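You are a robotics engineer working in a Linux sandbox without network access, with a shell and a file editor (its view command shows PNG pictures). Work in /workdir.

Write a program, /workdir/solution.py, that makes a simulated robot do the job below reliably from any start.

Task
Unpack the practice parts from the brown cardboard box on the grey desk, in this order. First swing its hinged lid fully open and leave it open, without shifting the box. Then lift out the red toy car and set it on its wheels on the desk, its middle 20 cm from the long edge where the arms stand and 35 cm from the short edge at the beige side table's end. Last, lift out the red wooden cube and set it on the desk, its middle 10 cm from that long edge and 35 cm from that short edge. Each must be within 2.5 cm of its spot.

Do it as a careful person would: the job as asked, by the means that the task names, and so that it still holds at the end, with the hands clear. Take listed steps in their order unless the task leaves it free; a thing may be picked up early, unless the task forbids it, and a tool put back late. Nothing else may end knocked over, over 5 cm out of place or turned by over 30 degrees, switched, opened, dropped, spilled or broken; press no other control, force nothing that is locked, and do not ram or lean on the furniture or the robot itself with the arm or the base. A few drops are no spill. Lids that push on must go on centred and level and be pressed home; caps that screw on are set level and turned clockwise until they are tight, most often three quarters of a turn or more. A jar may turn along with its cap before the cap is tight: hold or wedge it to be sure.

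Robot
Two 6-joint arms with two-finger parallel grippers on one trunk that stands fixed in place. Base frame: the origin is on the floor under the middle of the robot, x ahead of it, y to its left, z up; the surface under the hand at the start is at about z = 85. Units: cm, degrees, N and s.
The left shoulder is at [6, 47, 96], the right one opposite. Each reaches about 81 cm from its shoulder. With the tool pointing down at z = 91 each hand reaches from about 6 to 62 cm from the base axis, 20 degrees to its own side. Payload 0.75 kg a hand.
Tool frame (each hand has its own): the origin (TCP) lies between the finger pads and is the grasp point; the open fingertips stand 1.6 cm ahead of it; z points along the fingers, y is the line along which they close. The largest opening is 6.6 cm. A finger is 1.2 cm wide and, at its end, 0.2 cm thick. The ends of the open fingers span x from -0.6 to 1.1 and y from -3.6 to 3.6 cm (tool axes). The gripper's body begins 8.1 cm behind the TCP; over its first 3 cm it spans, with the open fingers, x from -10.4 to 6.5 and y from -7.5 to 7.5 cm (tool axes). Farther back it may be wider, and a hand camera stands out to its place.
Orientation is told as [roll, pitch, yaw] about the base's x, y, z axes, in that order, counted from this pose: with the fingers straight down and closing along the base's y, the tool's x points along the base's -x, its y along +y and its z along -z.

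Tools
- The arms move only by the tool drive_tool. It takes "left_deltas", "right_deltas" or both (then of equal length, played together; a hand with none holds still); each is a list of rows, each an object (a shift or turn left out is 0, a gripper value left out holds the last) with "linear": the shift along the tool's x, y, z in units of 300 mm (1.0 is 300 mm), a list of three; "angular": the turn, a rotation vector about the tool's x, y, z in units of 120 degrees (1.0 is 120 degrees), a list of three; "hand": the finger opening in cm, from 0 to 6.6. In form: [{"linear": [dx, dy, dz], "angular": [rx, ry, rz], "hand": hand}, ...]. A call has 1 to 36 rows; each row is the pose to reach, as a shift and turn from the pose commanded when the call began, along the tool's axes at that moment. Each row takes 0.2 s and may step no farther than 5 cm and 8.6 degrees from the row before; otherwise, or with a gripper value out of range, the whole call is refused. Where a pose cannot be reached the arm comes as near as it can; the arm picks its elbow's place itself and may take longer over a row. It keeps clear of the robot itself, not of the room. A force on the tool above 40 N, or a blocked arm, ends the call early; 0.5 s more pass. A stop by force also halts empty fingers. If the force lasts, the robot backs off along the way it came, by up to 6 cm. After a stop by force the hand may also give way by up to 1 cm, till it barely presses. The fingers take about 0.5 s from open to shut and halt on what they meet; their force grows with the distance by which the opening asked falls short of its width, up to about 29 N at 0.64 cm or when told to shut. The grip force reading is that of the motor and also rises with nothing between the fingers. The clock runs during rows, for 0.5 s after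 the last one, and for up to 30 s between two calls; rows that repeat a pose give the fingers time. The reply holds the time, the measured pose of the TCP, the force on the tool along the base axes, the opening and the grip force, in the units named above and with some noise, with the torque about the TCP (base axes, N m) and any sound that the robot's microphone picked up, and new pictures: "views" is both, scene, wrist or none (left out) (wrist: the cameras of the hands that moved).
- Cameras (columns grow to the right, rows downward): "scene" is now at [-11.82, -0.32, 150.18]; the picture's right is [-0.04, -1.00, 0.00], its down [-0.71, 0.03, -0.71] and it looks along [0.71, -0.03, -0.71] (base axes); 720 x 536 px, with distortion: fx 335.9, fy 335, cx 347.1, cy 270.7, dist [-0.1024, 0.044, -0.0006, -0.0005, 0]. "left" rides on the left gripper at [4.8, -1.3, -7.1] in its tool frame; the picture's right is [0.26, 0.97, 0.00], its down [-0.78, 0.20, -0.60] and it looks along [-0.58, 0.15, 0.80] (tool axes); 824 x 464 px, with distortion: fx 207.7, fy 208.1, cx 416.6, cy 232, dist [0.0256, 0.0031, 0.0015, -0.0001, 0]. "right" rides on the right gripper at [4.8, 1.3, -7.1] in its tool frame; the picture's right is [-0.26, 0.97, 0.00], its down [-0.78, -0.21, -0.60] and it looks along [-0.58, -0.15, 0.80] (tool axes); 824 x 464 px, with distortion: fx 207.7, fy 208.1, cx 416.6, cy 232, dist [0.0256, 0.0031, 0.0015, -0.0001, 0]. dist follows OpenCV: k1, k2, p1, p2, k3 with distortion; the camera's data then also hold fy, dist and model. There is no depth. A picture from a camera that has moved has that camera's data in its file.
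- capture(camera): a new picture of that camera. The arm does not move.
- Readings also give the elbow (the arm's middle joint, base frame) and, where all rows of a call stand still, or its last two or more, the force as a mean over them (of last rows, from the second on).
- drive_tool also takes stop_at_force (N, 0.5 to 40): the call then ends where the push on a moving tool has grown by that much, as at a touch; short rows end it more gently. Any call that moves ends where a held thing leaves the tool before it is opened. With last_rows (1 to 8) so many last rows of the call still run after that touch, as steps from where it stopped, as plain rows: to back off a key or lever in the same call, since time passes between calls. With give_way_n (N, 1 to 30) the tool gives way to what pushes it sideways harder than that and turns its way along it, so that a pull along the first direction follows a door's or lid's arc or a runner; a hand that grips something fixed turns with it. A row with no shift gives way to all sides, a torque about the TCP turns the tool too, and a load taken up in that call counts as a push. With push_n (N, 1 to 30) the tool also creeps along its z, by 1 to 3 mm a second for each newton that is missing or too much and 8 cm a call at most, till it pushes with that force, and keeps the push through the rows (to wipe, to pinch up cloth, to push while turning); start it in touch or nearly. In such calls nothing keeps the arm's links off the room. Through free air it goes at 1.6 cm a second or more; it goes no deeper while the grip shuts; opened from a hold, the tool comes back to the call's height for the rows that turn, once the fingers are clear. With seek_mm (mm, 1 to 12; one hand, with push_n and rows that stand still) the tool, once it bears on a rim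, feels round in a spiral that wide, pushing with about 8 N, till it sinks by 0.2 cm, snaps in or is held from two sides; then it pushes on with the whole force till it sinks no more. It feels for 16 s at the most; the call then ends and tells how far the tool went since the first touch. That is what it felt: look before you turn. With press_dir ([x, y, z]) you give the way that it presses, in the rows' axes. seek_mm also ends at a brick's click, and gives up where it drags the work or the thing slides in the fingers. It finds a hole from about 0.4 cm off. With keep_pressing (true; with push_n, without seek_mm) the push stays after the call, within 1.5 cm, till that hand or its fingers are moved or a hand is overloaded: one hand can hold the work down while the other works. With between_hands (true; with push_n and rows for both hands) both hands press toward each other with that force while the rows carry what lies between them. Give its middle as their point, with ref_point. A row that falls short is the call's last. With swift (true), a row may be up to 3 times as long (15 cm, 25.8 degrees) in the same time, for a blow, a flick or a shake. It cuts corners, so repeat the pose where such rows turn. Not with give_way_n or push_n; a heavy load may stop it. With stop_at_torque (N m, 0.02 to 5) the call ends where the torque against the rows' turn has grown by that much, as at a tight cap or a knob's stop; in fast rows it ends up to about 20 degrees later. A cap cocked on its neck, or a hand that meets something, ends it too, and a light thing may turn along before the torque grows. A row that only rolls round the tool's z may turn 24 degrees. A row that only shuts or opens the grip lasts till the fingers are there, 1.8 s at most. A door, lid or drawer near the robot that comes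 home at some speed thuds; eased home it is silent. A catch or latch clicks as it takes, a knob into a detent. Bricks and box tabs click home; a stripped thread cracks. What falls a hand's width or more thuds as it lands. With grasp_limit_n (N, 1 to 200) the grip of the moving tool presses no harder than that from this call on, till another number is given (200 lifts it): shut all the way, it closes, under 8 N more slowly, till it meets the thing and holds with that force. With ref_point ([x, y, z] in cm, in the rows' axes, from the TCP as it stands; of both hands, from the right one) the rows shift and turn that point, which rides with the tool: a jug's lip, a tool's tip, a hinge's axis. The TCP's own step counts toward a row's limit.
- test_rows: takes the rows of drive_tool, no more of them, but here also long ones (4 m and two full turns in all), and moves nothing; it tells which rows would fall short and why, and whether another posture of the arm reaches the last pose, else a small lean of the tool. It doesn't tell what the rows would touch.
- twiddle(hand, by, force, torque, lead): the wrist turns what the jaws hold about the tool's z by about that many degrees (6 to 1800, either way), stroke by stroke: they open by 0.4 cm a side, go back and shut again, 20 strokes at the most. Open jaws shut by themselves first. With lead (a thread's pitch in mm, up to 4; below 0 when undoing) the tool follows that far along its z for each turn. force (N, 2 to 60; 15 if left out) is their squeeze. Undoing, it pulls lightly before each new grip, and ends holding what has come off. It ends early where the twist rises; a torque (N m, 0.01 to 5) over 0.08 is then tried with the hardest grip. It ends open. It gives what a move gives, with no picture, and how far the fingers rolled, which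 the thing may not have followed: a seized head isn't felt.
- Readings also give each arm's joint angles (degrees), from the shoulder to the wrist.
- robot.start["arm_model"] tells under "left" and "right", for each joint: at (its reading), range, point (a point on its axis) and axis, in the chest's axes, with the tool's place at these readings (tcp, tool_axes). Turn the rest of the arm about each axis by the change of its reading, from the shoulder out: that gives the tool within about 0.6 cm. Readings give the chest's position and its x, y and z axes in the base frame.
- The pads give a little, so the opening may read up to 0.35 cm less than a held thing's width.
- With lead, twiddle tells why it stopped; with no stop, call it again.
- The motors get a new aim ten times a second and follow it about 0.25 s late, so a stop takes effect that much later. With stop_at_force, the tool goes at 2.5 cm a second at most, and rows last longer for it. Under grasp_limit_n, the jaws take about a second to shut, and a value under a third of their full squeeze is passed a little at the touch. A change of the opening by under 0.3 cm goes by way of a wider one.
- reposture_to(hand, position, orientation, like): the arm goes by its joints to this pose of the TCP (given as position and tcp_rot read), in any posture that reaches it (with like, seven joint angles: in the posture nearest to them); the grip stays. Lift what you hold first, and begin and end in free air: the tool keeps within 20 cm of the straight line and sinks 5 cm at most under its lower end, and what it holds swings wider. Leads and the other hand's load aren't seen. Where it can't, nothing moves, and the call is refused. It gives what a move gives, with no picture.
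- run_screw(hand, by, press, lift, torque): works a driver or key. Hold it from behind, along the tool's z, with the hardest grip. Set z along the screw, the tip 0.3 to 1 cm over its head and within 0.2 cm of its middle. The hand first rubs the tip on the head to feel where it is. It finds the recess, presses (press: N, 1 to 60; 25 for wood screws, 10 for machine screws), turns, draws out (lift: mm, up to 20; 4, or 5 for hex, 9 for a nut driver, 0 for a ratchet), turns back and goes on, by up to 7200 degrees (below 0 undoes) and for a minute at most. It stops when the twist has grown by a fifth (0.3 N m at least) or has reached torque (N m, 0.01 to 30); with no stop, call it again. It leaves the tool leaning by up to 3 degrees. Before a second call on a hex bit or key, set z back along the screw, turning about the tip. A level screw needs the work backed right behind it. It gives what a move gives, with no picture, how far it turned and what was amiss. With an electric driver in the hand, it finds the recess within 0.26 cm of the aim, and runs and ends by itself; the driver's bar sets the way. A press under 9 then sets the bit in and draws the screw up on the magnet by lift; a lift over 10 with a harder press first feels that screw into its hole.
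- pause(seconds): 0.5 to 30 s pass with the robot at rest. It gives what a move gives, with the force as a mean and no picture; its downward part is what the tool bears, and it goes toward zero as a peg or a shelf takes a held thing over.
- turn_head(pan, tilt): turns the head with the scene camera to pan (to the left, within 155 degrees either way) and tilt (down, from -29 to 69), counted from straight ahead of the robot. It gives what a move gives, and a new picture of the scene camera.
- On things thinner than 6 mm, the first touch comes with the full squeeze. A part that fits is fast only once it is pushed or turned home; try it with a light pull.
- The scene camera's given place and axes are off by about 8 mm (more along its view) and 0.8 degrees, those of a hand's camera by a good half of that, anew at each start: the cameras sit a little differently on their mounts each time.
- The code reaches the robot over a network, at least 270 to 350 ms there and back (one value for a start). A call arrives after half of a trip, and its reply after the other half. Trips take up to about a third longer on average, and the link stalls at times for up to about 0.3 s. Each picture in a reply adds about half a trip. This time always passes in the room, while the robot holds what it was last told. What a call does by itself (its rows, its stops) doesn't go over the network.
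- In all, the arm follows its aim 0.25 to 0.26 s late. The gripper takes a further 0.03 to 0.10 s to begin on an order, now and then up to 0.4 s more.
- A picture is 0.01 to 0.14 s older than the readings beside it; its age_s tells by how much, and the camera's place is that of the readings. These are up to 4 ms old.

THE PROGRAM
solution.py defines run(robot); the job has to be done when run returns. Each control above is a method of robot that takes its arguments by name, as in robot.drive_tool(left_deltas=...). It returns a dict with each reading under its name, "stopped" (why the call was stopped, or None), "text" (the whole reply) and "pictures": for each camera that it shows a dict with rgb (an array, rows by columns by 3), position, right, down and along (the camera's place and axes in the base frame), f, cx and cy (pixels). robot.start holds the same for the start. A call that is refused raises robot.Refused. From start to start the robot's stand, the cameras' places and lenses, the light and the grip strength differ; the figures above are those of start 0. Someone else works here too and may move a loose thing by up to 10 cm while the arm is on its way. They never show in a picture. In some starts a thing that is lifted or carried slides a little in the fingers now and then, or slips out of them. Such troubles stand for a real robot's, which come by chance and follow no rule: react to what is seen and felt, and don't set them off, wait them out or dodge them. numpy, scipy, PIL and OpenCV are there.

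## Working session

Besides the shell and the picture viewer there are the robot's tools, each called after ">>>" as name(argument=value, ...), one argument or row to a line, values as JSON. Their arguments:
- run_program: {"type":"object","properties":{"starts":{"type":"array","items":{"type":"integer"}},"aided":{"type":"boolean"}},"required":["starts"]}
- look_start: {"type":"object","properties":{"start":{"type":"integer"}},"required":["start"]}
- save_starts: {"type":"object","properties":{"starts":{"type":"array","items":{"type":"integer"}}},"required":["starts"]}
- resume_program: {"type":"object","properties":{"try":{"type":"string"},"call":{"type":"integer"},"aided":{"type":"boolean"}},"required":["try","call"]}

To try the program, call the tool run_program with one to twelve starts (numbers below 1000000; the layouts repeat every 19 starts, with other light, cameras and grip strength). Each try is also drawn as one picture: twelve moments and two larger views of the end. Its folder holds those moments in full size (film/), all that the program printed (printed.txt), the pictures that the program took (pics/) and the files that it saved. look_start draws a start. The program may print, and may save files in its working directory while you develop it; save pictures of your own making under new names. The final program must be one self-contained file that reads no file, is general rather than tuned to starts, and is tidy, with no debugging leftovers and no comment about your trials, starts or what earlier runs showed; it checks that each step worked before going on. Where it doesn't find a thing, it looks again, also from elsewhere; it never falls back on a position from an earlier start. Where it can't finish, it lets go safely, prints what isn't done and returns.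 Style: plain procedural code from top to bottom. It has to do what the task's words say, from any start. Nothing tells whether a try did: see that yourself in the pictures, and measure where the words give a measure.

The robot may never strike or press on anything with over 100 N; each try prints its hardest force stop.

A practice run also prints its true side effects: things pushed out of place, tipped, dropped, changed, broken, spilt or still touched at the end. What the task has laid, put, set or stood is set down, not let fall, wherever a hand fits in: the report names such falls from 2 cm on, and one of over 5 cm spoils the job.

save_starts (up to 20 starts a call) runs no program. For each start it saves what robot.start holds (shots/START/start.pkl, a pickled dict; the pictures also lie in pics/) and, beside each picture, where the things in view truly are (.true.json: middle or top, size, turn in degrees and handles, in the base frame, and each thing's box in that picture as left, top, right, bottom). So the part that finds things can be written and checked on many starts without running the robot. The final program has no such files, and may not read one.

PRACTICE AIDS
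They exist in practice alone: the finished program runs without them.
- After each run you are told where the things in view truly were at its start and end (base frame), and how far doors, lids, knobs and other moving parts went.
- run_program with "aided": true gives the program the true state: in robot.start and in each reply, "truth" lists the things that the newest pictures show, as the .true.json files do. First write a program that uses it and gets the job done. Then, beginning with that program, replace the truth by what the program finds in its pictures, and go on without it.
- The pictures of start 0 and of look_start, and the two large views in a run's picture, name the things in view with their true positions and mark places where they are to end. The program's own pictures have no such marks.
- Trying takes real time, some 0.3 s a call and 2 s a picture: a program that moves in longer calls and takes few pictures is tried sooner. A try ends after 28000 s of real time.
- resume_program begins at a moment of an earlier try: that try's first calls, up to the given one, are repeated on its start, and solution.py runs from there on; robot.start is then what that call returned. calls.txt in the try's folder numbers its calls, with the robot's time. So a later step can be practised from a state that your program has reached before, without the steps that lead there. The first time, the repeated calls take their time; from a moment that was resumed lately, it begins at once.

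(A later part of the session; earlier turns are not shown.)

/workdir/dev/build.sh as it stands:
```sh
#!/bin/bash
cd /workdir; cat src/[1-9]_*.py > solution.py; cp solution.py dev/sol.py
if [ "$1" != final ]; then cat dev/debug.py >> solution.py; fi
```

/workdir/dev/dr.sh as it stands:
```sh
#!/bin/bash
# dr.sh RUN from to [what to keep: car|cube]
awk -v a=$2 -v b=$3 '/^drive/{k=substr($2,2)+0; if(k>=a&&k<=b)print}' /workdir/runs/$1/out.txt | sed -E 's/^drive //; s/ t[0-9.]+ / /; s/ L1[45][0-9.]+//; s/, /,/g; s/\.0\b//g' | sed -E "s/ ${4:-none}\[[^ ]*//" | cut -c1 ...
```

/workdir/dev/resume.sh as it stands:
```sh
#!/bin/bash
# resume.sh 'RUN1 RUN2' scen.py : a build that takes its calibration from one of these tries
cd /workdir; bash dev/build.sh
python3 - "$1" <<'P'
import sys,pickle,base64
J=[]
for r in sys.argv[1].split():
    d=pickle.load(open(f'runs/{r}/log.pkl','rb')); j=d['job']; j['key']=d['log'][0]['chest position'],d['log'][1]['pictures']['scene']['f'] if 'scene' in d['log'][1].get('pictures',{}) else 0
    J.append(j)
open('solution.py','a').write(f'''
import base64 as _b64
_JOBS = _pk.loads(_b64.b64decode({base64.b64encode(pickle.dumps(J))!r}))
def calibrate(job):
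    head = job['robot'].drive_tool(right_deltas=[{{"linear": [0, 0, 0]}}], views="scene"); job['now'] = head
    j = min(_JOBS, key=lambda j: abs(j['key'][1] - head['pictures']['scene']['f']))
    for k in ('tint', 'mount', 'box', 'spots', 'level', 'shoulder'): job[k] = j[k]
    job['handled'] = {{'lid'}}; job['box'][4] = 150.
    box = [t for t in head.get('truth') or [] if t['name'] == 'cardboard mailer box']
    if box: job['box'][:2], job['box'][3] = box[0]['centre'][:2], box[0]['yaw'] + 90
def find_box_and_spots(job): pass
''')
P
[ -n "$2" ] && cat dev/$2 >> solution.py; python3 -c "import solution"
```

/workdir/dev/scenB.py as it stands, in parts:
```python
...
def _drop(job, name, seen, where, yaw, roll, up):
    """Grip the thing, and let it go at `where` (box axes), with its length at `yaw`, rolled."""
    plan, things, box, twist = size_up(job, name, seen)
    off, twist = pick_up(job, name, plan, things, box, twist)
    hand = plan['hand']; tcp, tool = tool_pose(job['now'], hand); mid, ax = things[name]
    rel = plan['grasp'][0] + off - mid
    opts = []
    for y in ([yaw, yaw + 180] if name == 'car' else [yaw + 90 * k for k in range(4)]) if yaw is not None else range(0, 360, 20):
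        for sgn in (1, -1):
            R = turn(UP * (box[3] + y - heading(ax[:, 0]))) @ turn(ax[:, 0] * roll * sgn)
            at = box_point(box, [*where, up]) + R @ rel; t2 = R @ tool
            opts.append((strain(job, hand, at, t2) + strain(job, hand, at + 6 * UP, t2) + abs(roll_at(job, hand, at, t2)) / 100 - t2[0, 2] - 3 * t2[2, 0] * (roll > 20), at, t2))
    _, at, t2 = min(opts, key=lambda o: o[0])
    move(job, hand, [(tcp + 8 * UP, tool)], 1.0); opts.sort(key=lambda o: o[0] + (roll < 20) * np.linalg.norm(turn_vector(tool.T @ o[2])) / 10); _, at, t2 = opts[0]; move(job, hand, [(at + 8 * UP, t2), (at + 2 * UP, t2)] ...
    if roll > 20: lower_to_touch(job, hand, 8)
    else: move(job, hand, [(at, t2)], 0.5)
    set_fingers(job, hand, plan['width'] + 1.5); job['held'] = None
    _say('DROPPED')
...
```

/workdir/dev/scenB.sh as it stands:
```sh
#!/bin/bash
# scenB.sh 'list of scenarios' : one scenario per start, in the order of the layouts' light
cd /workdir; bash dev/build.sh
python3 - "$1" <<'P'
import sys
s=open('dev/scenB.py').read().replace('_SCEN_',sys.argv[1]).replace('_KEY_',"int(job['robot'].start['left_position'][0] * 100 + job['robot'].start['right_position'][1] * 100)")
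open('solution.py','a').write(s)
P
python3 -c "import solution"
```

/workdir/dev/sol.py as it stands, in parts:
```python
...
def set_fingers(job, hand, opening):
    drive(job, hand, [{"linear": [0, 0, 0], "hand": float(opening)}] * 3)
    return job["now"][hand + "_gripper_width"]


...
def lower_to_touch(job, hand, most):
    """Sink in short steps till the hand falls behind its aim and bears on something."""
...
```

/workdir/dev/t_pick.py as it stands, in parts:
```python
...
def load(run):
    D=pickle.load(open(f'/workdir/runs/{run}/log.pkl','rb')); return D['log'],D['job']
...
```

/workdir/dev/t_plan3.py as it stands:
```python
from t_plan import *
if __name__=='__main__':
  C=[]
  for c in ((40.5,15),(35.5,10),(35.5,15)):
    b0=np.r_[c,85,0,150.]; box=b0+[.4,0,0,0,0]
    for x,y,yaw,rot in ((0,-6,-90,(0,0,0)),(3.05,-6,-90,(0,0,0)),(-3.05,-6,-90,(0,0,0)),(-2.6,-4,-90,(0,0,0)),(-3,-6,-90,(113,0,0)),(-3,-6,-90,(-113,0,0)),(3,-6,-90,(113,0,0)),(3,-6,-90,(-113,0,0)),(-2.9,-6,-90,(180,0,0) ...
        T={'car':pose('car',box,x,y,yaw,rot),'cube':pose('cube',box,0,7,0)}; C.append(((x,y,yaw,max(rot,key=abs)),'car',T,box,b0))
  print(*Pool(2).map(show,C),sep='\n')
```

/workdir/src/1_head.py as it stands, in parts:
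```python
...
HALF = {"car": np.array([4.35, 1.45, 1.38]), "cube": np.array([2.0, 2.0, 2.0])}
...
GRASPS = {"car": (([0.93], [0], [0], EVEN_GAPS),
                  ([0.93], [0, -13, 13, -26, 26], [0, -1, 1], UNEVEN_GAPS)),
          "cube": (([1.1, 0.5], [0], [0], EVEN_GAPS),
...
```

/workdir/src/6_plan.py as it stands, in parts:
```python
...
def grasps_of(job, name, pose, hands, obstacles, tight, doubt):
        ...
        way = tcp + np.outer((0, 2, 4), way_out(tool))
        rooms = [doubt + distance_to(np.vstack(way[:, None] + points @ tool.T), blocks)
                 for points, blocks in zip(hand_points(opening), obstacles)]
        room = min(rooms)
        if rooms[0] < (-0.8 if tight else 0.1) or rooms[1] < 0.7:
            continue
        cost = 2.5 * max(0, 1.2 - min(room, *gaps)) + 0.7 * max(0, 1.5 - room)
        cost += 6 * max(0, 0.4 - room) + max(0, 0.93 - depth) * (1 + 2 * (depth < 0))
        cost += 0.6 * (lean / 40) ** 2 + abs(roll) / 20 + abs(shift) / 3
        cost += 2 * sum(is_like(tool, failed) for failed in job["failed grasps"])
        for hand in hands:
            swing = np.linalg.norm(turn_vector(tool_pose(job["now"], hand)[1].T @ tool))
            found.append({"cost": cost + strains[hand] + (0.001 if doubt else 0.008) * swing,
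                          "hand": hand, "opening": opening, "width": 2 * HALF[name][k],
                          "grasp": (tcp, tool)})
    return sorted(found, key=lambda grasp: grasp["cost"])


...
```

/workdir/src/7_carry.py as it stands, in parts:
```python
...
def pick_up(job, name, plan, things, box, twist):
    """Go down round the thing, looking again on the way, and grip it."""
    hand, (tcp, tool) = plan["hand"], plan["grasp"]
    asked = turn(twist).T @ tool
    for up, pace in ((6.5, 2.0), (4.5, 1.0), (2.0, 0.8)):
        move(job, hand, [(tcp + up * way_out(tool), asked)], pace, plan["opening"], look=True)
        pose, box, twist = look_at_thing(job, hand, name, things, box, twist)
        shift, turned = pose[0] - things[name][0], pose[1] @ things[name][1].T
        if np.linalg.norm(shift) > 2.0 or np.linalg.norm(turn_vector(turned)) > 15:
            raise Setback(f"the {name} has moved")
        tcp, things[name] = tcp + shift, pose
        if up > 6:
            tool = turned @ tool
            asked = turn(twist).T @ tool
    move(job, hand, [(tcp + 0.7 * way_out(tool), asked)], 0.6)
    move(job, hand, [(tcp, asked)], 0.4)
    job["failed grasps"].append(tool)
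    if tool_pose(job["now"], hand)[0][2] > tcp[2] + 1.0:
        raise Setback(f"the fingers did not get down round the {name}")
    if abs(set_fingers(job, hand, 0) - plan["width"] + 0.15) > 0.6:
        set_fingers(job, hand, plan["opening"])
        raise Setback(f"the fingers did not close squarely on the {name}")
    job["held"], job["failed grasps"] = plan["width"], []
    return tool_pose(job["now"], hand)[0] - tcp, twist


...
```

```bash
cd /workdir; cat > dev/boxshift.py <<'P'
import re,sys
for run in sys.argv[1:]:
    o=[];x0=None;last=None
    for l in open(f'/workdir/runs/{run}/out.txt'):
        if l.startswith('drive'):
            k=re.search(r'#(\d+)',l).group(1); b=re.search(r'B\[(.*?), (.*?)\]/(\S+)',l); L=re.search(r' L(\S+)',l)
            if b:
                x,y=float(b.group(1)),float(b.group(2))
                if x0 is None: x0=last=(x,y)
                if (x,y)!=last: o.append(f"#{k}@{float(L.group(1)) if L else -1:.0f}:{x-x0[0]:.1f},{y-x0[1]:.1f}"); last=(x,y)
    print(run[4:],' '.join(o))
P
python3 dev/boxshift.py $(cd runs; ls -d 027_*); bash dev/dr.sh 027_start44 2 21 | sed -E 's/ (car|cube)\[[^ ]*//g'
```

```text
start42 #9@-0:0.1,0.0 #10@6:0.3,0.0 #11@13:0.4,0.0 #14@32:0.5,-0.1 #15@48:0.6,-0.1 #18@150:0.7,-0.1 #19@150:0.6,-0.1 #28@150:0.5,-0.1
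start43 #10@6:0.3,-0.1 #11@14:0.4,-0.2 #14@32:0.5,-0.2 #15@50:0.6,-0.2 #18@150:0.7,-0.2 #19@150:0.6,-0.3 #27@150:0.6,-0.2
start44 #10@5:0.3,0.0 #11@13:0.5,-0.1 #13@25:0.6,-0.1 #14@32:0.7,-0.1 #18@150:0.9,-0.1 #19@150:0.7,-0.1 #28@150:0.8,-0.1
start45 #10@6:0.2,-0.1 #11@13:0.3,-0.1 #13@25:0.4,-0.1 #15@50:0.5,-0.2 #18@150:0.6,-0.2 #19@150:0.5,-0.2 #52@150:0.5,-0.1
start46 #10@8:0.4,-0.1 #13@24:0.4,-0.2 #14@32:0.6,-0.1 #15@50:0.6,-0.2 #16@128:0.7,-0.2 #18@150:0.8,-0.2 #19@150:0.7,-0.2
start47 #10@7:0.3,-0.1 #11@12:0.3,0.0 #12@18:0.4,-0.1 #14@30:0.5,0.0 #15@47:0.6,-0.1 #18@150:0.7,-0.1 #19@150:0.6,-0.1 #28@150:0.7,-0.1 #29@150:0.5,-0.1
start48 #10@6:0.2,-0.1 #11@15:0.5,-0.1 #14@32:0.6,-0.1 #15@50:0.7,-0.1 #18@150:0.8,-0.1 #19@150:0.6,-0.1
start49 #10@7:0.3,-0.1 #11@14:0.4,-0.1 #14@31:0.5,-0.1 #15@47:0.6,-0.1 #18@150:0.7,-0.1 #19@150:0.6,-0.1
start50 #10@7:0.4,0.0 #11@14:0.5,-0.1 #14@32:0.6,-0.1 #18@150:0.8,-0.1 #19@150:0.7,-0.1 #28@150:0.6,-0.1
start51 #9@-0:0.1,0.0 #10@8:0.3,0.0 #13@26:0.4,0.0 #14@34:0.5,0.0 #18@150:0.6,0.0 #19@150:0.5,0.0
start52 #10@6:0.3,-0.1 #11@14:0.4,-0.1 #12@20:0.5,-0.1 #14@32:0.6,-0.1 #15@52:0.7,-0.2 #18@150:0.8,-0.2 #19@150:0.7,-0.2 #28@150:0.6,-0.2
start53 #10@6:0.2,0.0 #11@14:0.3,0.0 #14@31:0.4,0.0 #15@48:0.5,-0.1 #16@126:0.6,-0.1 #18@150:0.7,-0.1 #19@150:0.6,-0.1
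#2 l n19 [32.09,14.43,101.45] [53.5,-0.9,-90.6] F[0.9,0.4,5.1] w6.6 L-0 B[40.5,15]/-90
#3 l n4 [32.98,15.52,94.62] [52.2,3.8,-89.4] F[-2,-1.4,7.1] w6.6 L-0 B[40.5,15]/-90
#4 l n5 [34.45,15.76,91.07] [52.5,3.3,-89.3] F[-0.7,-2.6,6.1] w6.6 L-0 B[40.5,15]/-90
#5 l n4 [35.53,16.08,89.83] [52,4.1,-89.2] F[-7.1,10.3,4.1] w6.6 L-0 B[40.5,15]/-90
#6 l n5 [36.51,16.09,89.51] [52.4,3.8,-89.1] F[-5.7,9.3,3.5] w6.6 L-0 B[40.5,15]/-90
#7 l n3 [36.91,16,89.45] [52.8,3,-88.9] F[-4.2,5.3,5.8] w6.6 L-0 B[40.5,15]/-90
#8 l n1 [36.92,15.98,89.43] [52.8,3.2,-89] F[-4.7,5.5,1] w6.6 L-0 B[40.5,15]/-90
#9 l n2 [36.96,16.05,89.37] [52.1,4.1,-89.3] F[-0.4,4,-6] w6.6 L-0 B[40.5,15]/-90
#10 l n4 [36.92,16.16,90.51] [52.2,3.7,-88.8] F[0.4,-1.3,-10.3] w6.6 L4.9 B[40.8,15]/-90
#11 l n4 [36.97,16.01,92.1] [52.9,2.9,-88.8] F[0.9,0.1,-10.4] w6.6 L13.4 B[41,14.9]/-90
#12 l n3 [36.73,15.96,93.39] [53.1,2.8,-88.8] F[1.9,-0.4,-10] w6.6 L19.5 B[41,14.9]/-90
#13 l n3 [36.82,15.94,94.47] [52.7,3.1,-89.3] F[0.4,-1.8,-9.9] w6.6 L25.3 B[41.1,14.9]/-90
#14 l n4 [37.45,15.98,95.58] [52.5,2.9,-88.8] F[0.8,-2.6,-9.1] w6.6 L32.4  B[41.2,14.9]/-90
#15 l n5 [39.67,15.02,98.49] [52.5,2.1,-88.8] F[-4.9,9.3,-4.1] w6.6 L51.7  B[41.2,14.9]/-89
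#16 l n21 [54.06,14.64,99.73] [39.6,3.3,-88.4] F[-14.4,13.2,-3.6] w6.6 L130.9  B[41.2,14.9]/-89
#17 l n5 [55.68,14.17,96.89] [31.9,2.8,-90.3] F[-15.8,13.9,-4.2] w6.6  B[41.2,14.9]/-89
#18 l n3 [56.19,14.32,96.33] [31.6,2.9,-90] F[-17.2,14.5,-1.4] w6.6  B[41.4,14.9]/-89
#19 l n6 [53.97,14.31,97.21] [34.5,4.4,-89.9] F[18.4,-16.1,1.3] w6.6  B[41.2,14.9]/-89
#20 l n18 [27.86,40.07,108.56] [-0.9,-1.9,-18.3] F[11.1,-3.4,4.2] w6.6  B[41.2,14.9]/-89
#21 r n1 [27.97,-38.09,107.81] [0.9,-0.1,22.3] F[1.3,0.9,0] w6.6  B[41.2,14.9]/-89
```

```bash
cd /workdir; cat > dev/slips.py <<'P'
import re,sys,pickle
for run in sys.argv[1:]:
    L=[l.strip() for l in open(f'/workdir/runs/{run}/out.txt')]
    try: log=pickle.load(open(f'/workdir/runs/{run}/log.pkl','rb'))['log']
    except Exception: continue
    held=False; ev=[]
    for i,l in enumerate(L):
        if l.startswith('drive'):
            k=int(re.search(r'#(\d+)',l).group(1)); w=float(re.search(r' w(\S+)',l).group(1))
            st=log[k]['stopped'] or ''
            h='left' if ' l n' in l else 'right'
            if 'left the tool' in st or (held and w<0.5):
                nxt=[x for x in L[i:] if x.startswith('find_things')]
                if nxt and (not ev or ev[-1][1]!=nxt[0]): ev.append((f"#{k} tcp{log[k][h+'_position']}",nxt[0]))
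            held=2<w<4.1 and log[k][h+'_grasp_force']>8
    for a,b in ev: print(run[1:],a,re.sub(r'\[[^\]]*\] inbox','',b[12:]).replace('  ',' '))
P
python3 dev/slips.py $(cd runs; ls -d 018_* 022_* 023_* 027_*)
```

```text
18_start31 #50 tcp[33.9, 17.35, 93.11] car[ 4.79 -24.78  1.38] yaw-89 up1.0 cube[-2.75 8.02 2.4 ] yaw95 up1.0
18_start32 #51 tcp[28.35, 39.83, 107.84] car[ 5.52 -24.26  1.38] yaw-91 up1.0 cube[-0.74 7.89 2.4 ] yaw1 up1.0
22_start11 #50 tcp[28.28, -37.78, 107.91] car[ -0.91 -27.93  1.38] yaw-126 up1.0 cube[0.19 7.33 2.35] yaw-0 up1.0
22_start11 #81 tcp[28.12, 40.42, 108.21] car[ 5.06 -24.24  1.38] yaw-96 up1.0 cube[ 1.58 -10.83  2.35] yaw-1 up1.0
22_start3 #55 tcp[28.18, -38.04, 108.24] car[ 4.21 -31.55  1.36] yaw93 up-1.0 cube[0.45 7.18 2.35] yaw-3 up1.0
22_start3 #166 tcp[28.5, -37.79, 107.66] car[ 10.56 -25.91  1.68] yaw82 up-0.4 cube[0.47 7.19 2.35] yaw-3 up1.0
22_start4 #78 tcp[28.14, -37.82, 107.9] car[ 7.47 -28.8  1.38] yaw-40 up1.0 cube[0.31 7.07 2.35] yaw88 up1.0
23_start17 #30 tcp[28.07, -37.74, 108.07] car[-3.31 -4.52 1.78] yaw-89 up1.0 cube[0.32 7.13 2.35] yaw-1 up1.0
23_start4 #80 tcp[28.33, 39.76, 107.87] car[ 5.37 -25.73  1.38] yaw-89 up1.0 cube[-1.38 12.39 2.35] yaw90 up1.0
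23_start8 #98 tcp[34.12, 12.18, 94.22] cube[0.5 1.44 2.35] yaw1 up1.0
23_start9 #47 tcp[43.39, -14.87, 91.47] car[ -0.67 -30.89  1.38] yaw-146 up1.0 cube[0.56 7.25 2.35] yaw-3 up1.0
23_start9 #57 tcp[28.16, -37.92, 108.03] car[ -1.  -32.12  1.38] yaw-177 up1.0 cube[0.47 7.21 2.35] yaw-4 up1.0
23_start9 #77 tcp[28.07, -37.85, 107.95] car[ -4.25 -29.8  1.36] yaw148 up-1.0 cube[0.61 7.29 2.35] yaw-1 up1.0
27_start43 #51 tcp[37.26, 21.83, 93.62] car[ 4.29 -24.72  1.38] yaw-89 up1.0 cube[0.89 6.9 2.35] yaw-4 up1.0
```

```bash
cd /workdir; python3 - <<'P'
def sub(path, old, new):
    s=open(path).read(); assert s.count(old)==1, (path, old, s.count(old)); open(path,'w').write(s.replace(old,new))
sub('src/1_head.py','[0, -13, 13, -26, 26]','[0, -13, 13, -26, 26, -42, 42]')
sub('src/6_plan.py','+ abs(roll) / 20 +','+ (roll / 19) ** 2 +')
sub('src/6_plan.py','''"opening": opening, "width": 2 * HALF[name][k],''','''"opening": opening, "width": opening - sum(gaps),''')
sub('src/7_carry.py','''    if abs(set_fingers(job, hand, 0) - plan["width"] + 0.15) > 0.6:
''','''    width = set_fingers(job, hand, 0)
    if not -1.3 < width - plan["width"] < 0.45:
''')
sub('src/7_carry.py','''job["failed grasps"] = plan["width"], []''','''job["failed grasps"] = width, []''')
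P
bash dev/build.sh; cd dev; OMP_NUM_THREADS=1 python3 t_plan3.py | cut -c1-200 | sed -n '1,11p;23,33p'; cd ..; bash dev/resume.sh "023_start17"
```

```text
(0, -6, -90, 0) car r c6.9 o3.6 z87.7 dir[-0.  0.6 -0.8] roll0 room0.28 | [0. 0.] tilt0 6s
(3.05, -6, -90, 0) car r c11.5 o4.1 z88.5 dir[ 0.4 0.4 -0.8] roll-26 room-0.06 | [0. 0.] tilt0 3s
(-3.05, -6, -90, 0) car l c18.1 o3.9 z88.1 dir[-0.2 -0.5 -0.8] roll-13 room-0.71 | [0. 0.] tilt0 4s
(-2.6, -4, -90, 0) car l c15.1 o3.9 z88.1 dir[-0.2 -0.5 -0.8] roll-13 room-0.39 | [0. 0.] tilt0 4s
(-3, -6, -90, 113) car l c32.7 o4.2 z88.7 dir[-0.3 -0.4 -0.9] roll-19 room-0.50 | [-2. 3.] tilt113 4s
(-3, -6, -90, -113) car l c12.1 o3.4 z88.4 dir[-0.4 -0.1 -0.9] roll-23 room0.15 | [0. 0.] tilt38 2s
(3, -6, -90, 113) car r c9.9 o3.0 z88.5 dir[ 0.3 0.5 -0.8] roll-23 room0.43 | [0. 0.] tilt38 3s
(3, -6, -90, -113) car r c25.5 o4.2 z88.7 dir[ 0.3 0.6 -0.8] roll-19 room-0.54 | [0. 0.] tilt113 3s
(-2.9, -6, -90, 180) car l c19.0 o3.9 z88.6 dir[-0.2 -0.2 -1. ] roll-13 room-0.30 | [0. 0.] tilt126 3s
(0, -6, -30, 0) car l c8.9 o3.9 z88.1 dir[ 0.3 -0.4 -0.8] roll-13 room0.42 | [0. 0.] tilt0 7s
(0, -10, -90, 0) car r c4.4 o4.0 z87.7 dir[-0.  0.5 -0.9] roll0 room0.45 | [0. 0.] tilt0 1s
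(0, -6, -90, 0) car r c4.5 o4.0 z87.7 dir[-0.  0.5 -0.9] roll0 room0.45 | [0. 0.] tilt0 1s
(3.05, -6, -90, 0) car l c10.7 o4.1 z88.5 dir[ 0.4 -0.3 -0.9] roll26 room-0.00 | [0. 0.] tilt0 3s
(-3.05, -6, -90, 0) car r c15.7 o3.9 z88.1 dir[-0.2 0.5 -0.8] roll13 room-0.71 | [0. 0.] tilt0 4s
(-2.6, -4, -90, 0) car l c13.8 o3.9 z88.1 dir[-0.2 -0.4 -0.9] roll-13 room-0.36 | [0. 0.] tilt0 4s
(-3, -6, -90, 113) car l c26.3 o4.2 z88.6 dir[-0.3 -0.3 -0.9] roll-19 room-0.48 | [0. 0.] tilt113 4s
(-3, -6, -90, -113) car l c10.5 o3.4 z88.4 dir[-0.4 -0. -0.9] roll-23 room0.16 | [0. 0.] tilt38 2s
(3, -6, -90, 113) car r c9.0 o3.0 z88.5 dir[ 0.3 0.5 -0.8] roll-23 room0.43 | [0. 0.] tilt38 4s
(3, -6, -90, -113) car r c24.8 o4.2 z88.7 dir[ 0.3 0.5 -0.8] roll-19 room-0.52 | [0. 0.] tilt113 3s
(-2.9, -6, -90, 180) car l c18.1 o3.9 z88.6 dir[-0.2 -0.2 -1. ] roll-13 room-0.30 | [0. 0.] tilt126 3s
(0, -6, -30, 0) car r c6.8 o4.1 z88.3 dir[ 0.1 0.4 -0.9] roll26 room0.94 | [0. 0.] tilt0 7s
(0, -10, -90, 0) car r c3.6 o4.0 z87.7 dir[-0.  0.4 -0.9] roll0 room0.50 | [0. 0.] tilt0 1s
```

>>> resume_program(
  try="023_start17",
  call=33,
  aided=true,
)

```text
start 17: the program ran to its end; ended at 228 s after 48 calls; force stops 0; side effects: none; picture: runs/028_start17/film.png
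truly, at the start (base frame, cm): mailer box lid middle [34.4, 15.0, 89.3], turned to -0.0 degrees (shut 0.0, open 150.0); grey desk front strip top [33.5, 25.0, 85.0], turned -90.0 degrees; cardboard mailer box middle [35.5, 15.0, 87.2], turned -90.0 degrees; pendant reset key middle [60.2, 6.6, 89.7], slid to -0.0 (shut 0.0, open 0.2); teach pendant middle [64.9, 8.7, 88.1], turned -89.0 degrees
truly, at the end (base frame, cm): mailer box lid middle [45.7, 14.3, 93.1], turned to 150.0 degrees (shut 0.0, open 150.0); toy car middle [41.1, -9.6, 86.6], turned -12.0 degrees; grey desk front strip top [33.5, 25.0, 85.0], turned -90.0 degrees; wooden cube middle [31.0, -10.5, 87.0], turned -135.0 degrees; cardboard mailer box middle [35.2, 14.8, 87.2], turned -93.0 degrees; toy car wheel middle [38.5, -9.1, 85.7], turned to -146.8 degrees (shut 0.0, open 360.0); toy car wheel middle [43.7, -10.2, 85.7], turned to -14.7 degrees (shut 0.0, open 360.0); board eraser middle [56.0, 66.5, 86.5], turned -6.0 degrees
truly, parts that move: mailer box lid turns from 0 (shut) to 150 (open) degrees: -0 at the start, -0 to 150 on the way, 150 at the end; pendant reset key slides from 0 (shut) to 2 (open) mm: -0 at the start, -0 to -0 on the way, -0 at the end; toy car wheel turns from 0 (shut) to 360 (open) degrees: -74.9 at the start, -74.9 to -74.9 on the way, -74.9 at the end; toy car wheel turns from 0 (shut) to 360 (open) degrees: 58.3 at the start, 58.3 to 58.3 on the way, 58.3 at the end; pendant teach switch turns from 0 (shut) to 70 (open) degrees: 0 at the start, 0 to 0 on the way, 0 at the end; emergency stop button slides from 0 (shut) to 4 (open) mm: 0 at the start, 0 to 0 on the way, 0 at the end; toy car wheel turns from 0 (shut) to 360 (open) degrees: 58.4 at the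 start, 58.4 to 58.4 on the way, 58.4 at the end; toy car wheel turns from 0 (shut) to 360 (open) degrees: -74.8 at the start, -74.8 to -74.8 on the way, -74.8 at the end
Done: the lid is open, and the car and the cube are on their spots.
```

```bash
cd /workdir; python3 dev/ev.py 028_start17 | cut -c1-170; cat runs/028_start17/printed.txt | cut -c1-150; ls runs | tail -3
```

```text
== 028_start17
#0 see car[-3.32 -4.55 1.78] yaw-89 up1.0 cube[0.29 7.1 2.35] yaw-0 up1.0 | car[33.1,10.7,87.0]/-88/0 cube[36.1,21.9,87.4]/-90/0
  #0 plan 'left' c (9.37) o (4.14) ([35.4,10.5,88.4]),([-0.43,-0.18,-0.89]),([0.9,0.01,-0.44])
#1 see car[-2.81 -4.06 1.78] yaw-89 up1.0 cube[-0.13 7.22 2.35] yaw2 up1.0 | car[33.1,10.7,87.0]/-88/0 cube[36.1,21.9,87.4]/-90/0
  #1 plan 'left' c (14.82) o (3.87) ([33.6,10.6,88.2]),([-0.19,-0.43,-0.88]),([0.97,0.02,-0.22])
  #6 BOX [ 35.4  14.8 -92. ] l n3 [33.83, 10.44, 88.5]  w3.89
#23 see car[ 7.01 -24.24  1.38] yaw-10 up1.0 cube[0.22 7.08 2.35] yaw89 up1.0 | car[41.1,-9.6,86.6]/-12/0 cube[35.6,21.7,87.4]/-92/0
  #23 plan 'left' c (0.52) o (6.4) ([37.4,22.1,88.1]),([0.5,-0.01,-0.87]),([0.02,1.,0.])
#24 see car[ 12.04 -26.94  1.36] yaw-61 up-1.0 cube[0.12 6.89 2.36] yaw-2 up1.0 | car[41.1,-9.6,86.6]/-12/0 cube[35.6,21.7,87.4]/-92/0
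  #24 plan 'left' c (0.91) o (6.4) ([35.3,21.6,88.]),([0.42,-0.02,-0.91]),([0.04,1.,0.])
#46 see car[ 7.02 -24.23  1.38] yaw-9 up1.0 cube[ -3.18 -25.52  1.95] yaw45 up1.0 | car[41.1,-9.6,86.6]/-12/0 cube[31.0,-10.5,87.0]/-135/0
Done: the lid is open, and the car and the cube are on their spots.
027_start52
027_start53
028_start17
```

```bash
cd /workdir; python3 - <<'P'
s=open('dev/scenB.py').read()
s=s.replace("    if roll > 20: lower_to_touch(job, hand, 8)","    if roll > 20 and up < 5: lower_to_touch(job, hand, 8)")
s=s.replace("set_fingers(job, hand, plan['width'] + 1.5); job['held'] = None","job['robot'].drive_tool(**{hand + '_deltas': [{'linear': [0, 0, 0], 'hand': 6.0 if roll > 20 else plan['width'] + 1.5}] * 3}); job['now'] = job['robot'].pause(seconds=0.5); job['held'] = None")
open('dev/scenB.py','w').write(s)
P
bash dev/scenB.sh "[[('car',(-2.0,-6),90,72,7.6)],[('car',(2.3,-6),90,72,7.6)],[('car',(0,-5),70,72,7.6)],[('car',(-2.2,-6),90,0,6.5)],[('cube',(2.4,9),0,0,7.2)],[('cube',(-2.0,11),30,0,7.2)]]"
```

```text
(no output)
```

>>> run_program(
  starts=[5,6,3,4,7,1,9,0],
  aided=true,
)

```text
start 5: the program ran to its end; ended at 333 s after 105 calls; force stops 0; side effects: none; picture: runs/029_start5/film.png
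truly, at the start (base frame, cm): mailer box lid middle [34.4, 15.0, 89.3], turned to -0.0 degrees (shut 0.0, open 150.0); grey desk front strip top [33.5, 25.0, 85.0], turned -90.0 degrees; cardboard mailer box middle [35.5, 15.0, 87.2], turned -90.0 degrees; pendant reset key middle [60.2, 6.6, 89.7], slid to -0.0 (shut 0.0, open 0.2)
truly, at the end (base frame, cm): mailer box lid middle [43.8, 12.8, 93.1], turned to 150.0 degrees (shut 0.0, open 150.0); toy car middle [42.2, -9.5, 86.6], turned -90.0 degrees; grey desk front strip top [33.5, 25.0, 85.0], turned -90.0 degrees; wooden cube middle [31.4, -10.8, 87.0], turned -150.0 degrees; cardboard mailer box middle [33.3, 12.8, 87.2], turned -90.0 degrees; toy car wheel middle [42.2, -12.2, 85.7], turned to -243.4 degrees (shut 0.0, open 360.0); toy car wheel middle [42.2, -6.9, 85.7], turned to -122.4 degrees (shut 0.0, open 360.0); board eraser middle [56.0, 66.5, 86.5], turned -6.0 degrees
truly, parts that move: mailer box lid turns from 0 (shut) to 150 (open) degrees: -0 at the start, -0 to 150 on the way, 150 at the end; pendant reset key slides from 0 (shut) to 2 (open) mm: -0 at the start, -0 to -0 on the way, -0 at the end; toy car wheel turns from 0 (shut) to 360 (open) degrees: -0.1 at the start, -0.1 to -0.1 on the way, -0.1 at the end; toy car wheel turns from 0 (shut) to 360 (open) degrees: 0.7 at the start, 0.7 to 0.7 on the way, 0.7 at the end; toy car wheel turns from 0 (shut) to 360 (open) degrees: -2 at the start, -2.1 to -2 on the way, -2.1 at the end; pendant teach switch turns from 0 (shut) to 70 (open) degrees: 0 at the start, 0 to 0 on the way, 0 at the end; emergency stop button slides from 0 (shut) to 4 (open) mm: 0 at the start, 0 to 0 on the way, 0 at the end; laptop space bar slides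 from 0 (shut) to 2 (open) mm: -0 at the start, -0 to -0 on the way, -0 at the end
scenario 0 [('car', (-2.0, -6), 90, 72, 7.6)]
Once more: the right arm was stopped: stopped in row 10 (right hand): the held thing left the tool; the commanded pose is now the measured one
Once more: the fingers did not close squarely on the car
Done: the lid is open, and the car and the cube are on their spots.

start 6: the program ran to its end; ended at 288 s after 89 calls; force stops 0; side effects: none; picture: runs/029_start6/film.png
truly, at the start (base frame, cm): mailer box lid middle [39.4, 15.0, 89.3], turned to -0.0 degrees (shut 0.0, open 150.0); grey desk front strip top [38.5, 25.0, 85.0], turned -90.0 degrees; cardboard mailer box middle [40.5, 15.0, 87.2], turned -90.0 degrees; pendant reset key middle [65.2, 6.6, 89.7], slid to -0.0 (shut 0.0, open 0.2)
truly, at the end (base frame, cm): mailer box lid middle [49.4, 12.4, 93.1], turned to 150.0 degrees (shut 0.0, open 150.0); toy car middle [46.2, -8.7, 86.6], turned -52.0 degrees; grey desk front strip top [38.5, 25.0, 85.0], turned -90.0 degrees; wooden cube middle [35.7, -10.4, 87.0], turned -152.0 degrees; cardboard mailer box middle [38.9, 12.8, 87.2], turned -92.0 degrees; toy car wheel middle [47.8, -10.8, 85.7], turned to 59.4 degrees (shut 0.0, open 360.0); toy car wheel middle [44.6, -6.7, 85.7], turned to 126.4 degrees (shut 0.0, open 360.0)
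truly, parts that move: mailer box lid turns from 0 (shut) to 150 (open) degrees: -0 at the start, -0 to 150 on the way, 150 at the end; pendant reset key slides from 0 (shut) to 2 (open) mm: -0 at the start, -0 to -0 on the way, -0 at the end; toy car wheel turns from 0 (shut) to 360 (open) degrees: -0.2 at the start, -3.5 to 153.8 on the way, 153.8 at the end; pendant teach switch turns from 0 (shut) to 70 (open) degrees: 0 at the start, 0 to 0 on the way, 0 at the end; emergency stop button slides from 0 (shut) to 4 (open) mm: 0 at the start, 0 to 0 on the way, 0 at the end; laptop space bar slides from 0 (shut) to 2 (open) mm: -0 at the start, -0 to -0 on the way, -0 at the end; toy car wheel turns from 0 (shut) to 360 (open) degrees: -3.5 at the start, -3.5 to -3.5 on the way, -3.5 at the end; toy car wheel turns from 0 (shut) to 360 (open) degrees: -3 at the start, -3 to -3 on the way, -3 at the end
scenario 0 [('car', (-2.0, -6), 90, 72, 7.6)]
Once more: the fingers did not close squarely on the car
Done: the lid is open, and the car and the cube are on their spots.

start 3: the program ran to its end; ended at 382 s after 128 calls; force stops 0; side effects: none; picture: runs/029_start3/film.png
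truly, at the start (base frame, cm): mailer box lid middle [39.4, 15.0, 89.3], turned to -0.0 degrees (shut 0.0, open 150.0); grey desk front strip top [38.5, 25.0, 85.0], turned -90.0 degrees; cardboard mailer box middle [40.5, 15.0, 87.2], turned -90.0 degrees; pendant reset key middle [65.2, 6.6, 89.7], slid to -0.0 (shut 0.0, open 0.2)
truly, at the end (base frame, cm): mailer box lid middle [50.9, 14.4, 93.1], turned to 150.0 degrees (shut 0.0, open 150.0); toy car middle [46.3, -9.7, 86.6], turned -84.0 degrees; grey desk front strip top [38.5, 25.0, 85.0], turned -90.0 degrees; wooden cube middle [36.1, -11.1, 87.0], turned -149.0 degrees; cardboard mailer box middle [40.5, 14.3, 87.2], turned -90.0 degrees; toy car wheel middle [46.6, -12.3, 85.7], turned to 205.6 degrees (shut 0.0, open 360.0); toy car wheel middle [46.0, -7.0, 85.7], turned to 145.3 degrees (shut 0.0, open 360.0)
truly, parts that move: mailer box lid turns from 0 (shut) to 150 (open) degrees: -0 at the start, -0 to 150 on the way, 150 at the end; pendant reset key slides from 0 (shut) to 2 (open) mm: -0 at the start, -0 to -0 on the way, -0 at the end; toy car wheel turns from 0 (shut) to 360 (open) degrees: -0.4 at the start, -3.7 to 152.1 on the way, 152.1 at the end; pendant teach switch turns from 0 (shut) to 70 (open) degrees: 0 at the start, 0 to 0 on the way, 0 at the end; emergency stop button slides from 0 (shut) to 4 (open) mm: 0 at the start, 0 to 0 on the way, 0 at the end; laptop space bar slides from 0 (shut) to 2 (open) mm: -0 at the start, -0 to -0 on the way, -0 at the end; toy car wheel turns from 0 (shut) to 360 (open) degrees: -3.7 at the start, -3.7 to -3.7 on the way, -3.7 at the end; toy car wheel turns from 0 (shut) to 360 (open) degrees: -3.6 at the start, -3.6 to -3.6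 on the way, -3.6 at the end
scenario 1 [('car', (2.3, -6), 90, 72, 7.6)]
Once more: the right arm was stopped: stopped in row 9 (right hand): the held thing left the tool; the commanded pose is now the measured one
Once more: the right arm was stopped: stopped in row 9 (right hand): the held thing left the tool; the commanded pose is now the measured one
Done: the lid is open, and the car and the cube are on their spots.

start 4: the program ran to its end; ended at 319 s after 97 calls; force stops 0; side effects: mailer was pushed out of place; picture: runs/029_start4/film.png
truly, at the start (base frame, cm): mailer box lid middle [34.4, 10.0, 89.3], turned to -0.0 degrees (shut 0.0, open 150.0); grey desk front strip top [33.5, 20.0, 85.0], turned -90.0 degrees; cardboard mailer box middle [35.5, 10.0, 87.2], turned -90.0 degrees; pendant reset key middle [60.2, 1.6, 89.7], slid to -0.0 (shut 0.0, open 0.2); teach pendant middle [64.9, 3.7, 88.1], turned -89.0 degrees
truly, at the end (base frame, cm): mailer box lid middle [41.9, 5.9, 93.1], turned to 150.0 degrees (shut 0.0, open 150.0); toy car middle [41.1, -15.6, 86.6], turned -95.0 degrees; grey desk front strip top [33.5, 20.0, 85.0], turned -90.0 degrees; wooden cube middle [32.0, -15.6, 87.0], turned -96.0 degrees; toy car wheel middle [40.9, -18.2, 85.7], turned to -50.3 degrees (shut 0.0, open 360.0); toy car wheel middle [41.4, -12.9, 85.7], turned to 10.3 degrees (shut 0.0, open 360.0); cardboard mailer box middle [31.5, 6.7, 87.2], turned -95.0 degrees; board eraser middle [56.0, 61.5, 86.5], turned -6.0 degrees
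truly, parts that move: mailer box lid turns from 0 (shut) to 150 (open) degrees: -0 at the start, -0 to 150 on the way, 150 at the end; pendant reset key slides from 0 (shut) to 2 (open) mm: -0 at the start, -0 to -0 on the way, -0 at the end; toy car wheel turns from 0 (shut) to 360 (open) degrees: 1.5 at the start, -3 to 1.5 on the way, -2.9 at the end; pendant teach switch turns from 0 (shut) to 70 (open) degrees: 0 at the start, 0 to 0 on the way, 0 at the end; emergency stop button slides from 0 (shut) to 4 (open) mm: 0 at the start, 0 to 0 on the way, 0 at the end; toy car wheel turns from 0 (shut) to 360 (open) degrees: -1.9 at the start, -1.9 to -1.9 on the way, -1.9 at the end; toy car wheel turns from 0 (shut) to 360 (open) degrees: -2.9 at the start, -2.9 to -2.9 on the way, -2.9 at the end; toy car wheel turns from 0 (shut) to 360 (open) degrees: -3.7 at the start, -3.7 to -3.7 on the way, -3.7 at the end
scenario 1 [('car', (2.3, -6), 90, 72, 7.6)]
Once more: the left arm was stopped: stopped in row 2 (left hand): the held thing left the tool; the commanded pose is now the measured one
Done: the lid is open, and the car and the cube are on their spots.

start 7: the program ran to its end; ended at 357 s after 136 calls; force stops 0; side effects: none; picture: runs/029_start7/film.png
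truly, at the start (base frame, cm): mailer box lid middle [34.4, 10.0, 89.3], turned to -0.0 degrees (shut 0.0, open 150.0); grey desk front strip top [33.5, 20.0, 85.0], turned -90.0 degrees; cardboard mailer box middle [35.5, 10.0, 87.2], turned -90.0 degrees; pendant reset key middle [60.2, 1.6, 89.7], slid to -0.0 (shut 0.0, open 0.2); teach pendant middle [64.9, 3.7, 88.1], turned -89.0 degrees
truly, at the end (base frame, cm): mailer box lid middle [45.8, 9.5, 93.1], turned to 150.0 degrees (shut 0.0, open 150.0); toy car middle [41.3, -15.2, 86.6], turned 88.0 degrees; wooden cube middle [31.4, -16.7, 87.0], turned -150.0 degrees; toy car wheel middle [41.4, -12.6, 85.7], turned to -64.1 degrees (shut 0.0, open 360.0); cardboard mailer box middle [35.4, 9.4, 87.2], turned -89.0 degrees; board eraser middle [56.0, 61.5, 86.5], turned -6.0 degrees
truly, parts that move: mailer box lid turns from 0 (shut) to 150 (open) degrees: -0 at the start, -0 to 150 on the way, 150 at the end; pendant reset key slides from 0 (shut) to 2 (open) mm: -0 at the start, -0 to -0 on the way, -0 at the end; toy car wheel turns from 0 (shut) to 360 (open) degrees: 1.2 at the start, -64.1 to 1.2 on the way, -64.1 at the end; pendant teach switch turns from 0 (shut) to 70 (open) degrees: 0 at the start, 0 to 0 on the way, 0 at the end; emergency stop button slides from 0 (shut) to 4 (open) mm: 0 at the start, 0 to 0 on the way, 0 at the end; laptop space bar slides from 0 (shut) to 2 (open) mm: -0 at the start, -0 to -0 on the way, -0 at the end; toy car wheel turns from 0 (shut) to 360 (open) degrees: -1.5 at the start, -3.8 to -1.5 on the way, -3.8 at the end; toy car wheel turns from 0 (shut) to 360 (open) degrees: -1.5 at the start, -3.7 to -1.5 on the way, -3.7 at the end
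scenario 2 [('car', (0, -5), 70, 72, 7.6)]
Done: the lid is open, and the car and the cube are on their spots.

start 1: the program ran to its end; ended at 231 s after 81 calls; force stops 0; side effects: none; picture: runs/029_start1/film.png
truly, at the start (base frame, cm): mailer box lid middle [34.4, 10.0, 89.3], turned to -0.0 degrees (shut 0.0, open 150.0); grey desk front strip top [33.5, 20.0, 85.0], turned -90.0 degrees; cardboard mailer box middle [35.5, 10.0, 87.2], turned -90.0 degrees; pendant reset key middle [60.2, 1.6, 89.7], slid to -0.0 (shut 0.0, open 0.2); teach pendant middle [64.9, 3.7, 88.1], turned -89.0 degrees
truly, at the end (base frame, cm): mailer box lid middle [46.6, 10.0, 93.1], turned to 150.0 degrees (shut 0.0, open 150.0); toy car middle [41.5, -14.4, 86.6], turned -90.0 degrees; grey desk front strip top [33.5, 20.0, 85.0], turned -90.0 degrees; wooden cube middle [30.2, -14.9, 87.0], turned -164.0 degrees; toy car wheel middle [41.5, -17.1, 85.7], turned to -7.0 degrees (shut 0.0, open 360.0); toy car wheel middle [41.5, -11.8, 85.7], turned to 10.7 degrees (shut 0.0, open 360.0); cardboard mailer box middle [36.2, 9.9, 87.2], turned -90.0 degrees; board eraser middle [56.0, 61.5, 86.5], turned -6.0 degrees
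truly, parts that move: mailer box lid turns from 0 (shut) to 150 (open) degrees: -0 at the start, -0 to 150 on the way, 150 at the end; pendant reset key slides from 0 (shut) to 2 (open) mm: -0 at the start, -0 to -0 on the way, -0 at the end; toy car wheel turns from 0 (shut) to 360 (open) degrees: 1.4 at the start, -1.6 to 1.4 on the way, -1.6 at the end; pendant teach switch turns from 0 (shut) to 70 (open) degrees: 0 at the start, 0 to 0 on the way, 0 at the end; emergency stop button slides from 0 (shut) to 4 (open) mm: 0 at the start, 0 to 0 on the way, 0 at the end; laptop space bar slides from 0 (shut) to 2 (open) mm: -0 at the start, -0 to -0 on the way, -0 at the end; toy car wheel turns from 0 (shut) to 360 (open) degrees: -1.2 at the start, -1.2 to -1.2 on the way, -1.2 at the end; toy car wheel turns from 0 (shut) to 360 (open) degrees: -1.6 at the start, -1.6 to -1.6 on the way, -1.6 at the end
scenario 3 [('car', (-2.2, -6), 90, 0, 6.5)]
Done: the lid is open, and the car and the cube are on their spots.

start 9: the program ran to its end; ended at 280 s after 97 calls; force stops 0; side effects: none; picture: runs/029_start9/film.png
truly, at the start (base frame, cm): mailer box lid middle [39.4, 15.0, 89.3], turned to -0.0 degrees (shut 0.0, open 150.0); grey desk front strip top [38.5, 25.0, 85.0], turned -90.0 degrees; cardboard mailer box middle [40.5, 15.0, 87.2], turned -90.0 degrees; pendant reset key middle [65.2, 6.6, 89.7], slid to -0.0 (shut 0.0, open 0.2)
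truly, at the end (base frame, cm): mailer box lid middle [51.5, 14.9, 93.1], turned to 150.0 degrees (shut 0.0, open 150.0); toy car middle [46.1, -10.4, 86.6], turned -90.0 degrees; grey desk front strip top [38.5, 25.0, 85.0], turned -90.0 degrees; wooden cube middle [36.7, -10.6, 87.0], turned -149.0 degrees; cardboard mailer box middle [41.0, 14.8, 87.2], turned -90.0 degrees; toy car wheel middle [46.1, -13.1, 85.7], turned to 18.1 degrees (shut 0.0, open 360.0); toy car wheel middle [46.0, -7.8, 85.7], turned to 14.8 degrees (shut 0.0, open 360.0)
truly, parts that move: mailer box lid turns from 0 (shut) to 150 (open) degrees: -0 at the start, -0 to 150 on the way, 150 at the end; pendant reset key slides from 0 (shut) to 2 (open) mm: -0 at the start, -0 to -0 on the way, -0 at the end; toy car wheel turns from 0 (shut) to 360 (open) degrees: 0.6 at the start, -2.9 to 0.6 on the way, -2.9 at the end; pendant teach switch turns from 0 (shut) to 70 (open) degrees: 0 at the start, 0 to 0 on the way, 0 at the end; toy car wheel turns from 0 (shut) to 360 (open) degrees: -3 at the start, -3 to -2.9 on the way, -2.9 at the end; toy car wheel turns from 0 (shut) to 360 (open) degrees: -3.2 at the start, -3.2 to -3.1 on the way, -3.1 at the end; emergency stop button slides from 0 (shut) to 4 (open) mm: 0 at the start, 0 to 0 on the way, 0 at the end; laptop space bar slides from 0 (shut) to 2 (open) mm: -0 at the start, -0 to -0 on the way, -0 at the end
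scenario 4 [('cube', (2.4, 9), 0, 0, 7.2)]
Once more: the left arm was stopped: stopped in row 9 (left hand): the held thing left the tool; the commanded pose is now the measured one
Done: the lid is open, and the car and the cube are on their spots.

start 0: the program ran to its end; ended at 246 s after 80 calls; force stops 0; side effects: none; picture: runs/029_start0/film.png
truly, at the start (base frame, cm): mailer box lid middle [39.4, 15.0, 89.3], turned to -0.0 degrees (shut 0.0, open 150.0); grey desk front strip top [38.5, 25.0, 85.0], turned -90.0 degrees; cardboard mailer box middle [40.5, 15.0, 87.2], turned -90.0 degrees; pendant reset key middle [65.2, 6.6, 89.7], slid to -0.0 (shut 0.0, open 0.2)
truly, at the end (base frame, cm): mailer box lid middle [51.3, 14.7, 93.1], turned to 150.0 degrees (shut 0.0, open 150.0); toy car middle [46.2, -9.9, 86.6], turned -91.0 degrees; grey desk front strip top [38.5, 25.0, 85.0], turned -90.0 degrees; wooden cube middle [35.4, -10.8, 87.0], turned -155.0 degrees; cardboard mailer box middle [40.9, 14.9, 87.2], turned -91.0 degrees; toy car wheel middle [46.1, -12.5, 85.7], turned to -78.5 degrees (shut 0.0, open 360.0); toy car wheel middle [46.2, -7.2, 85.7], turned to -71.2 degrees (shut 0.0, open 360.0)
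truly, parts that move: mailer box lid turns from 0 (shut) to 150 (open) degrees: -0 at the start, -0 to 150 on the way, 150 at the end; pendant reset key slides from 0 (shut) to 2 (open) mm: -0 at the start, -0 to -0 on the way, -0 at the end; toy car wheel turns from 0 (shut) to 360 (open) degrees: 0.9 at the start, 0.9 to 4.4 on the way, 4.4 at the end; pendant teach switch turns from 0 (shut) to 70 (open) degrees: 0 at the start, 0 to 0 on the way, 0 at the end; emergency stop button slides from 0 (shut) to 4 (open) mm: 0 at the start, 0 to 0 on the way, 0 at the end; laptop space bar slides from 0 (shut) to 2 (open) mm: -0 at the start, -0 to -0 on the way, -0 at the end; toy car wheel turns from 0 (shut) to 360 (open) degrees: 4.4 at the start, 4.4 to 4.4 on the way, 4.4 at the end; toy car wheel turns from 0 (shut) to 360 (open) degrees: 4.5 at the start, 4.5 to 4.5 on the way, 4.5 at the end
scenario 5 [('cube', (-2.0, 11), 30, 0, 7.2)]
Done: the lid is open, and the car and the cube are on their spots.
```

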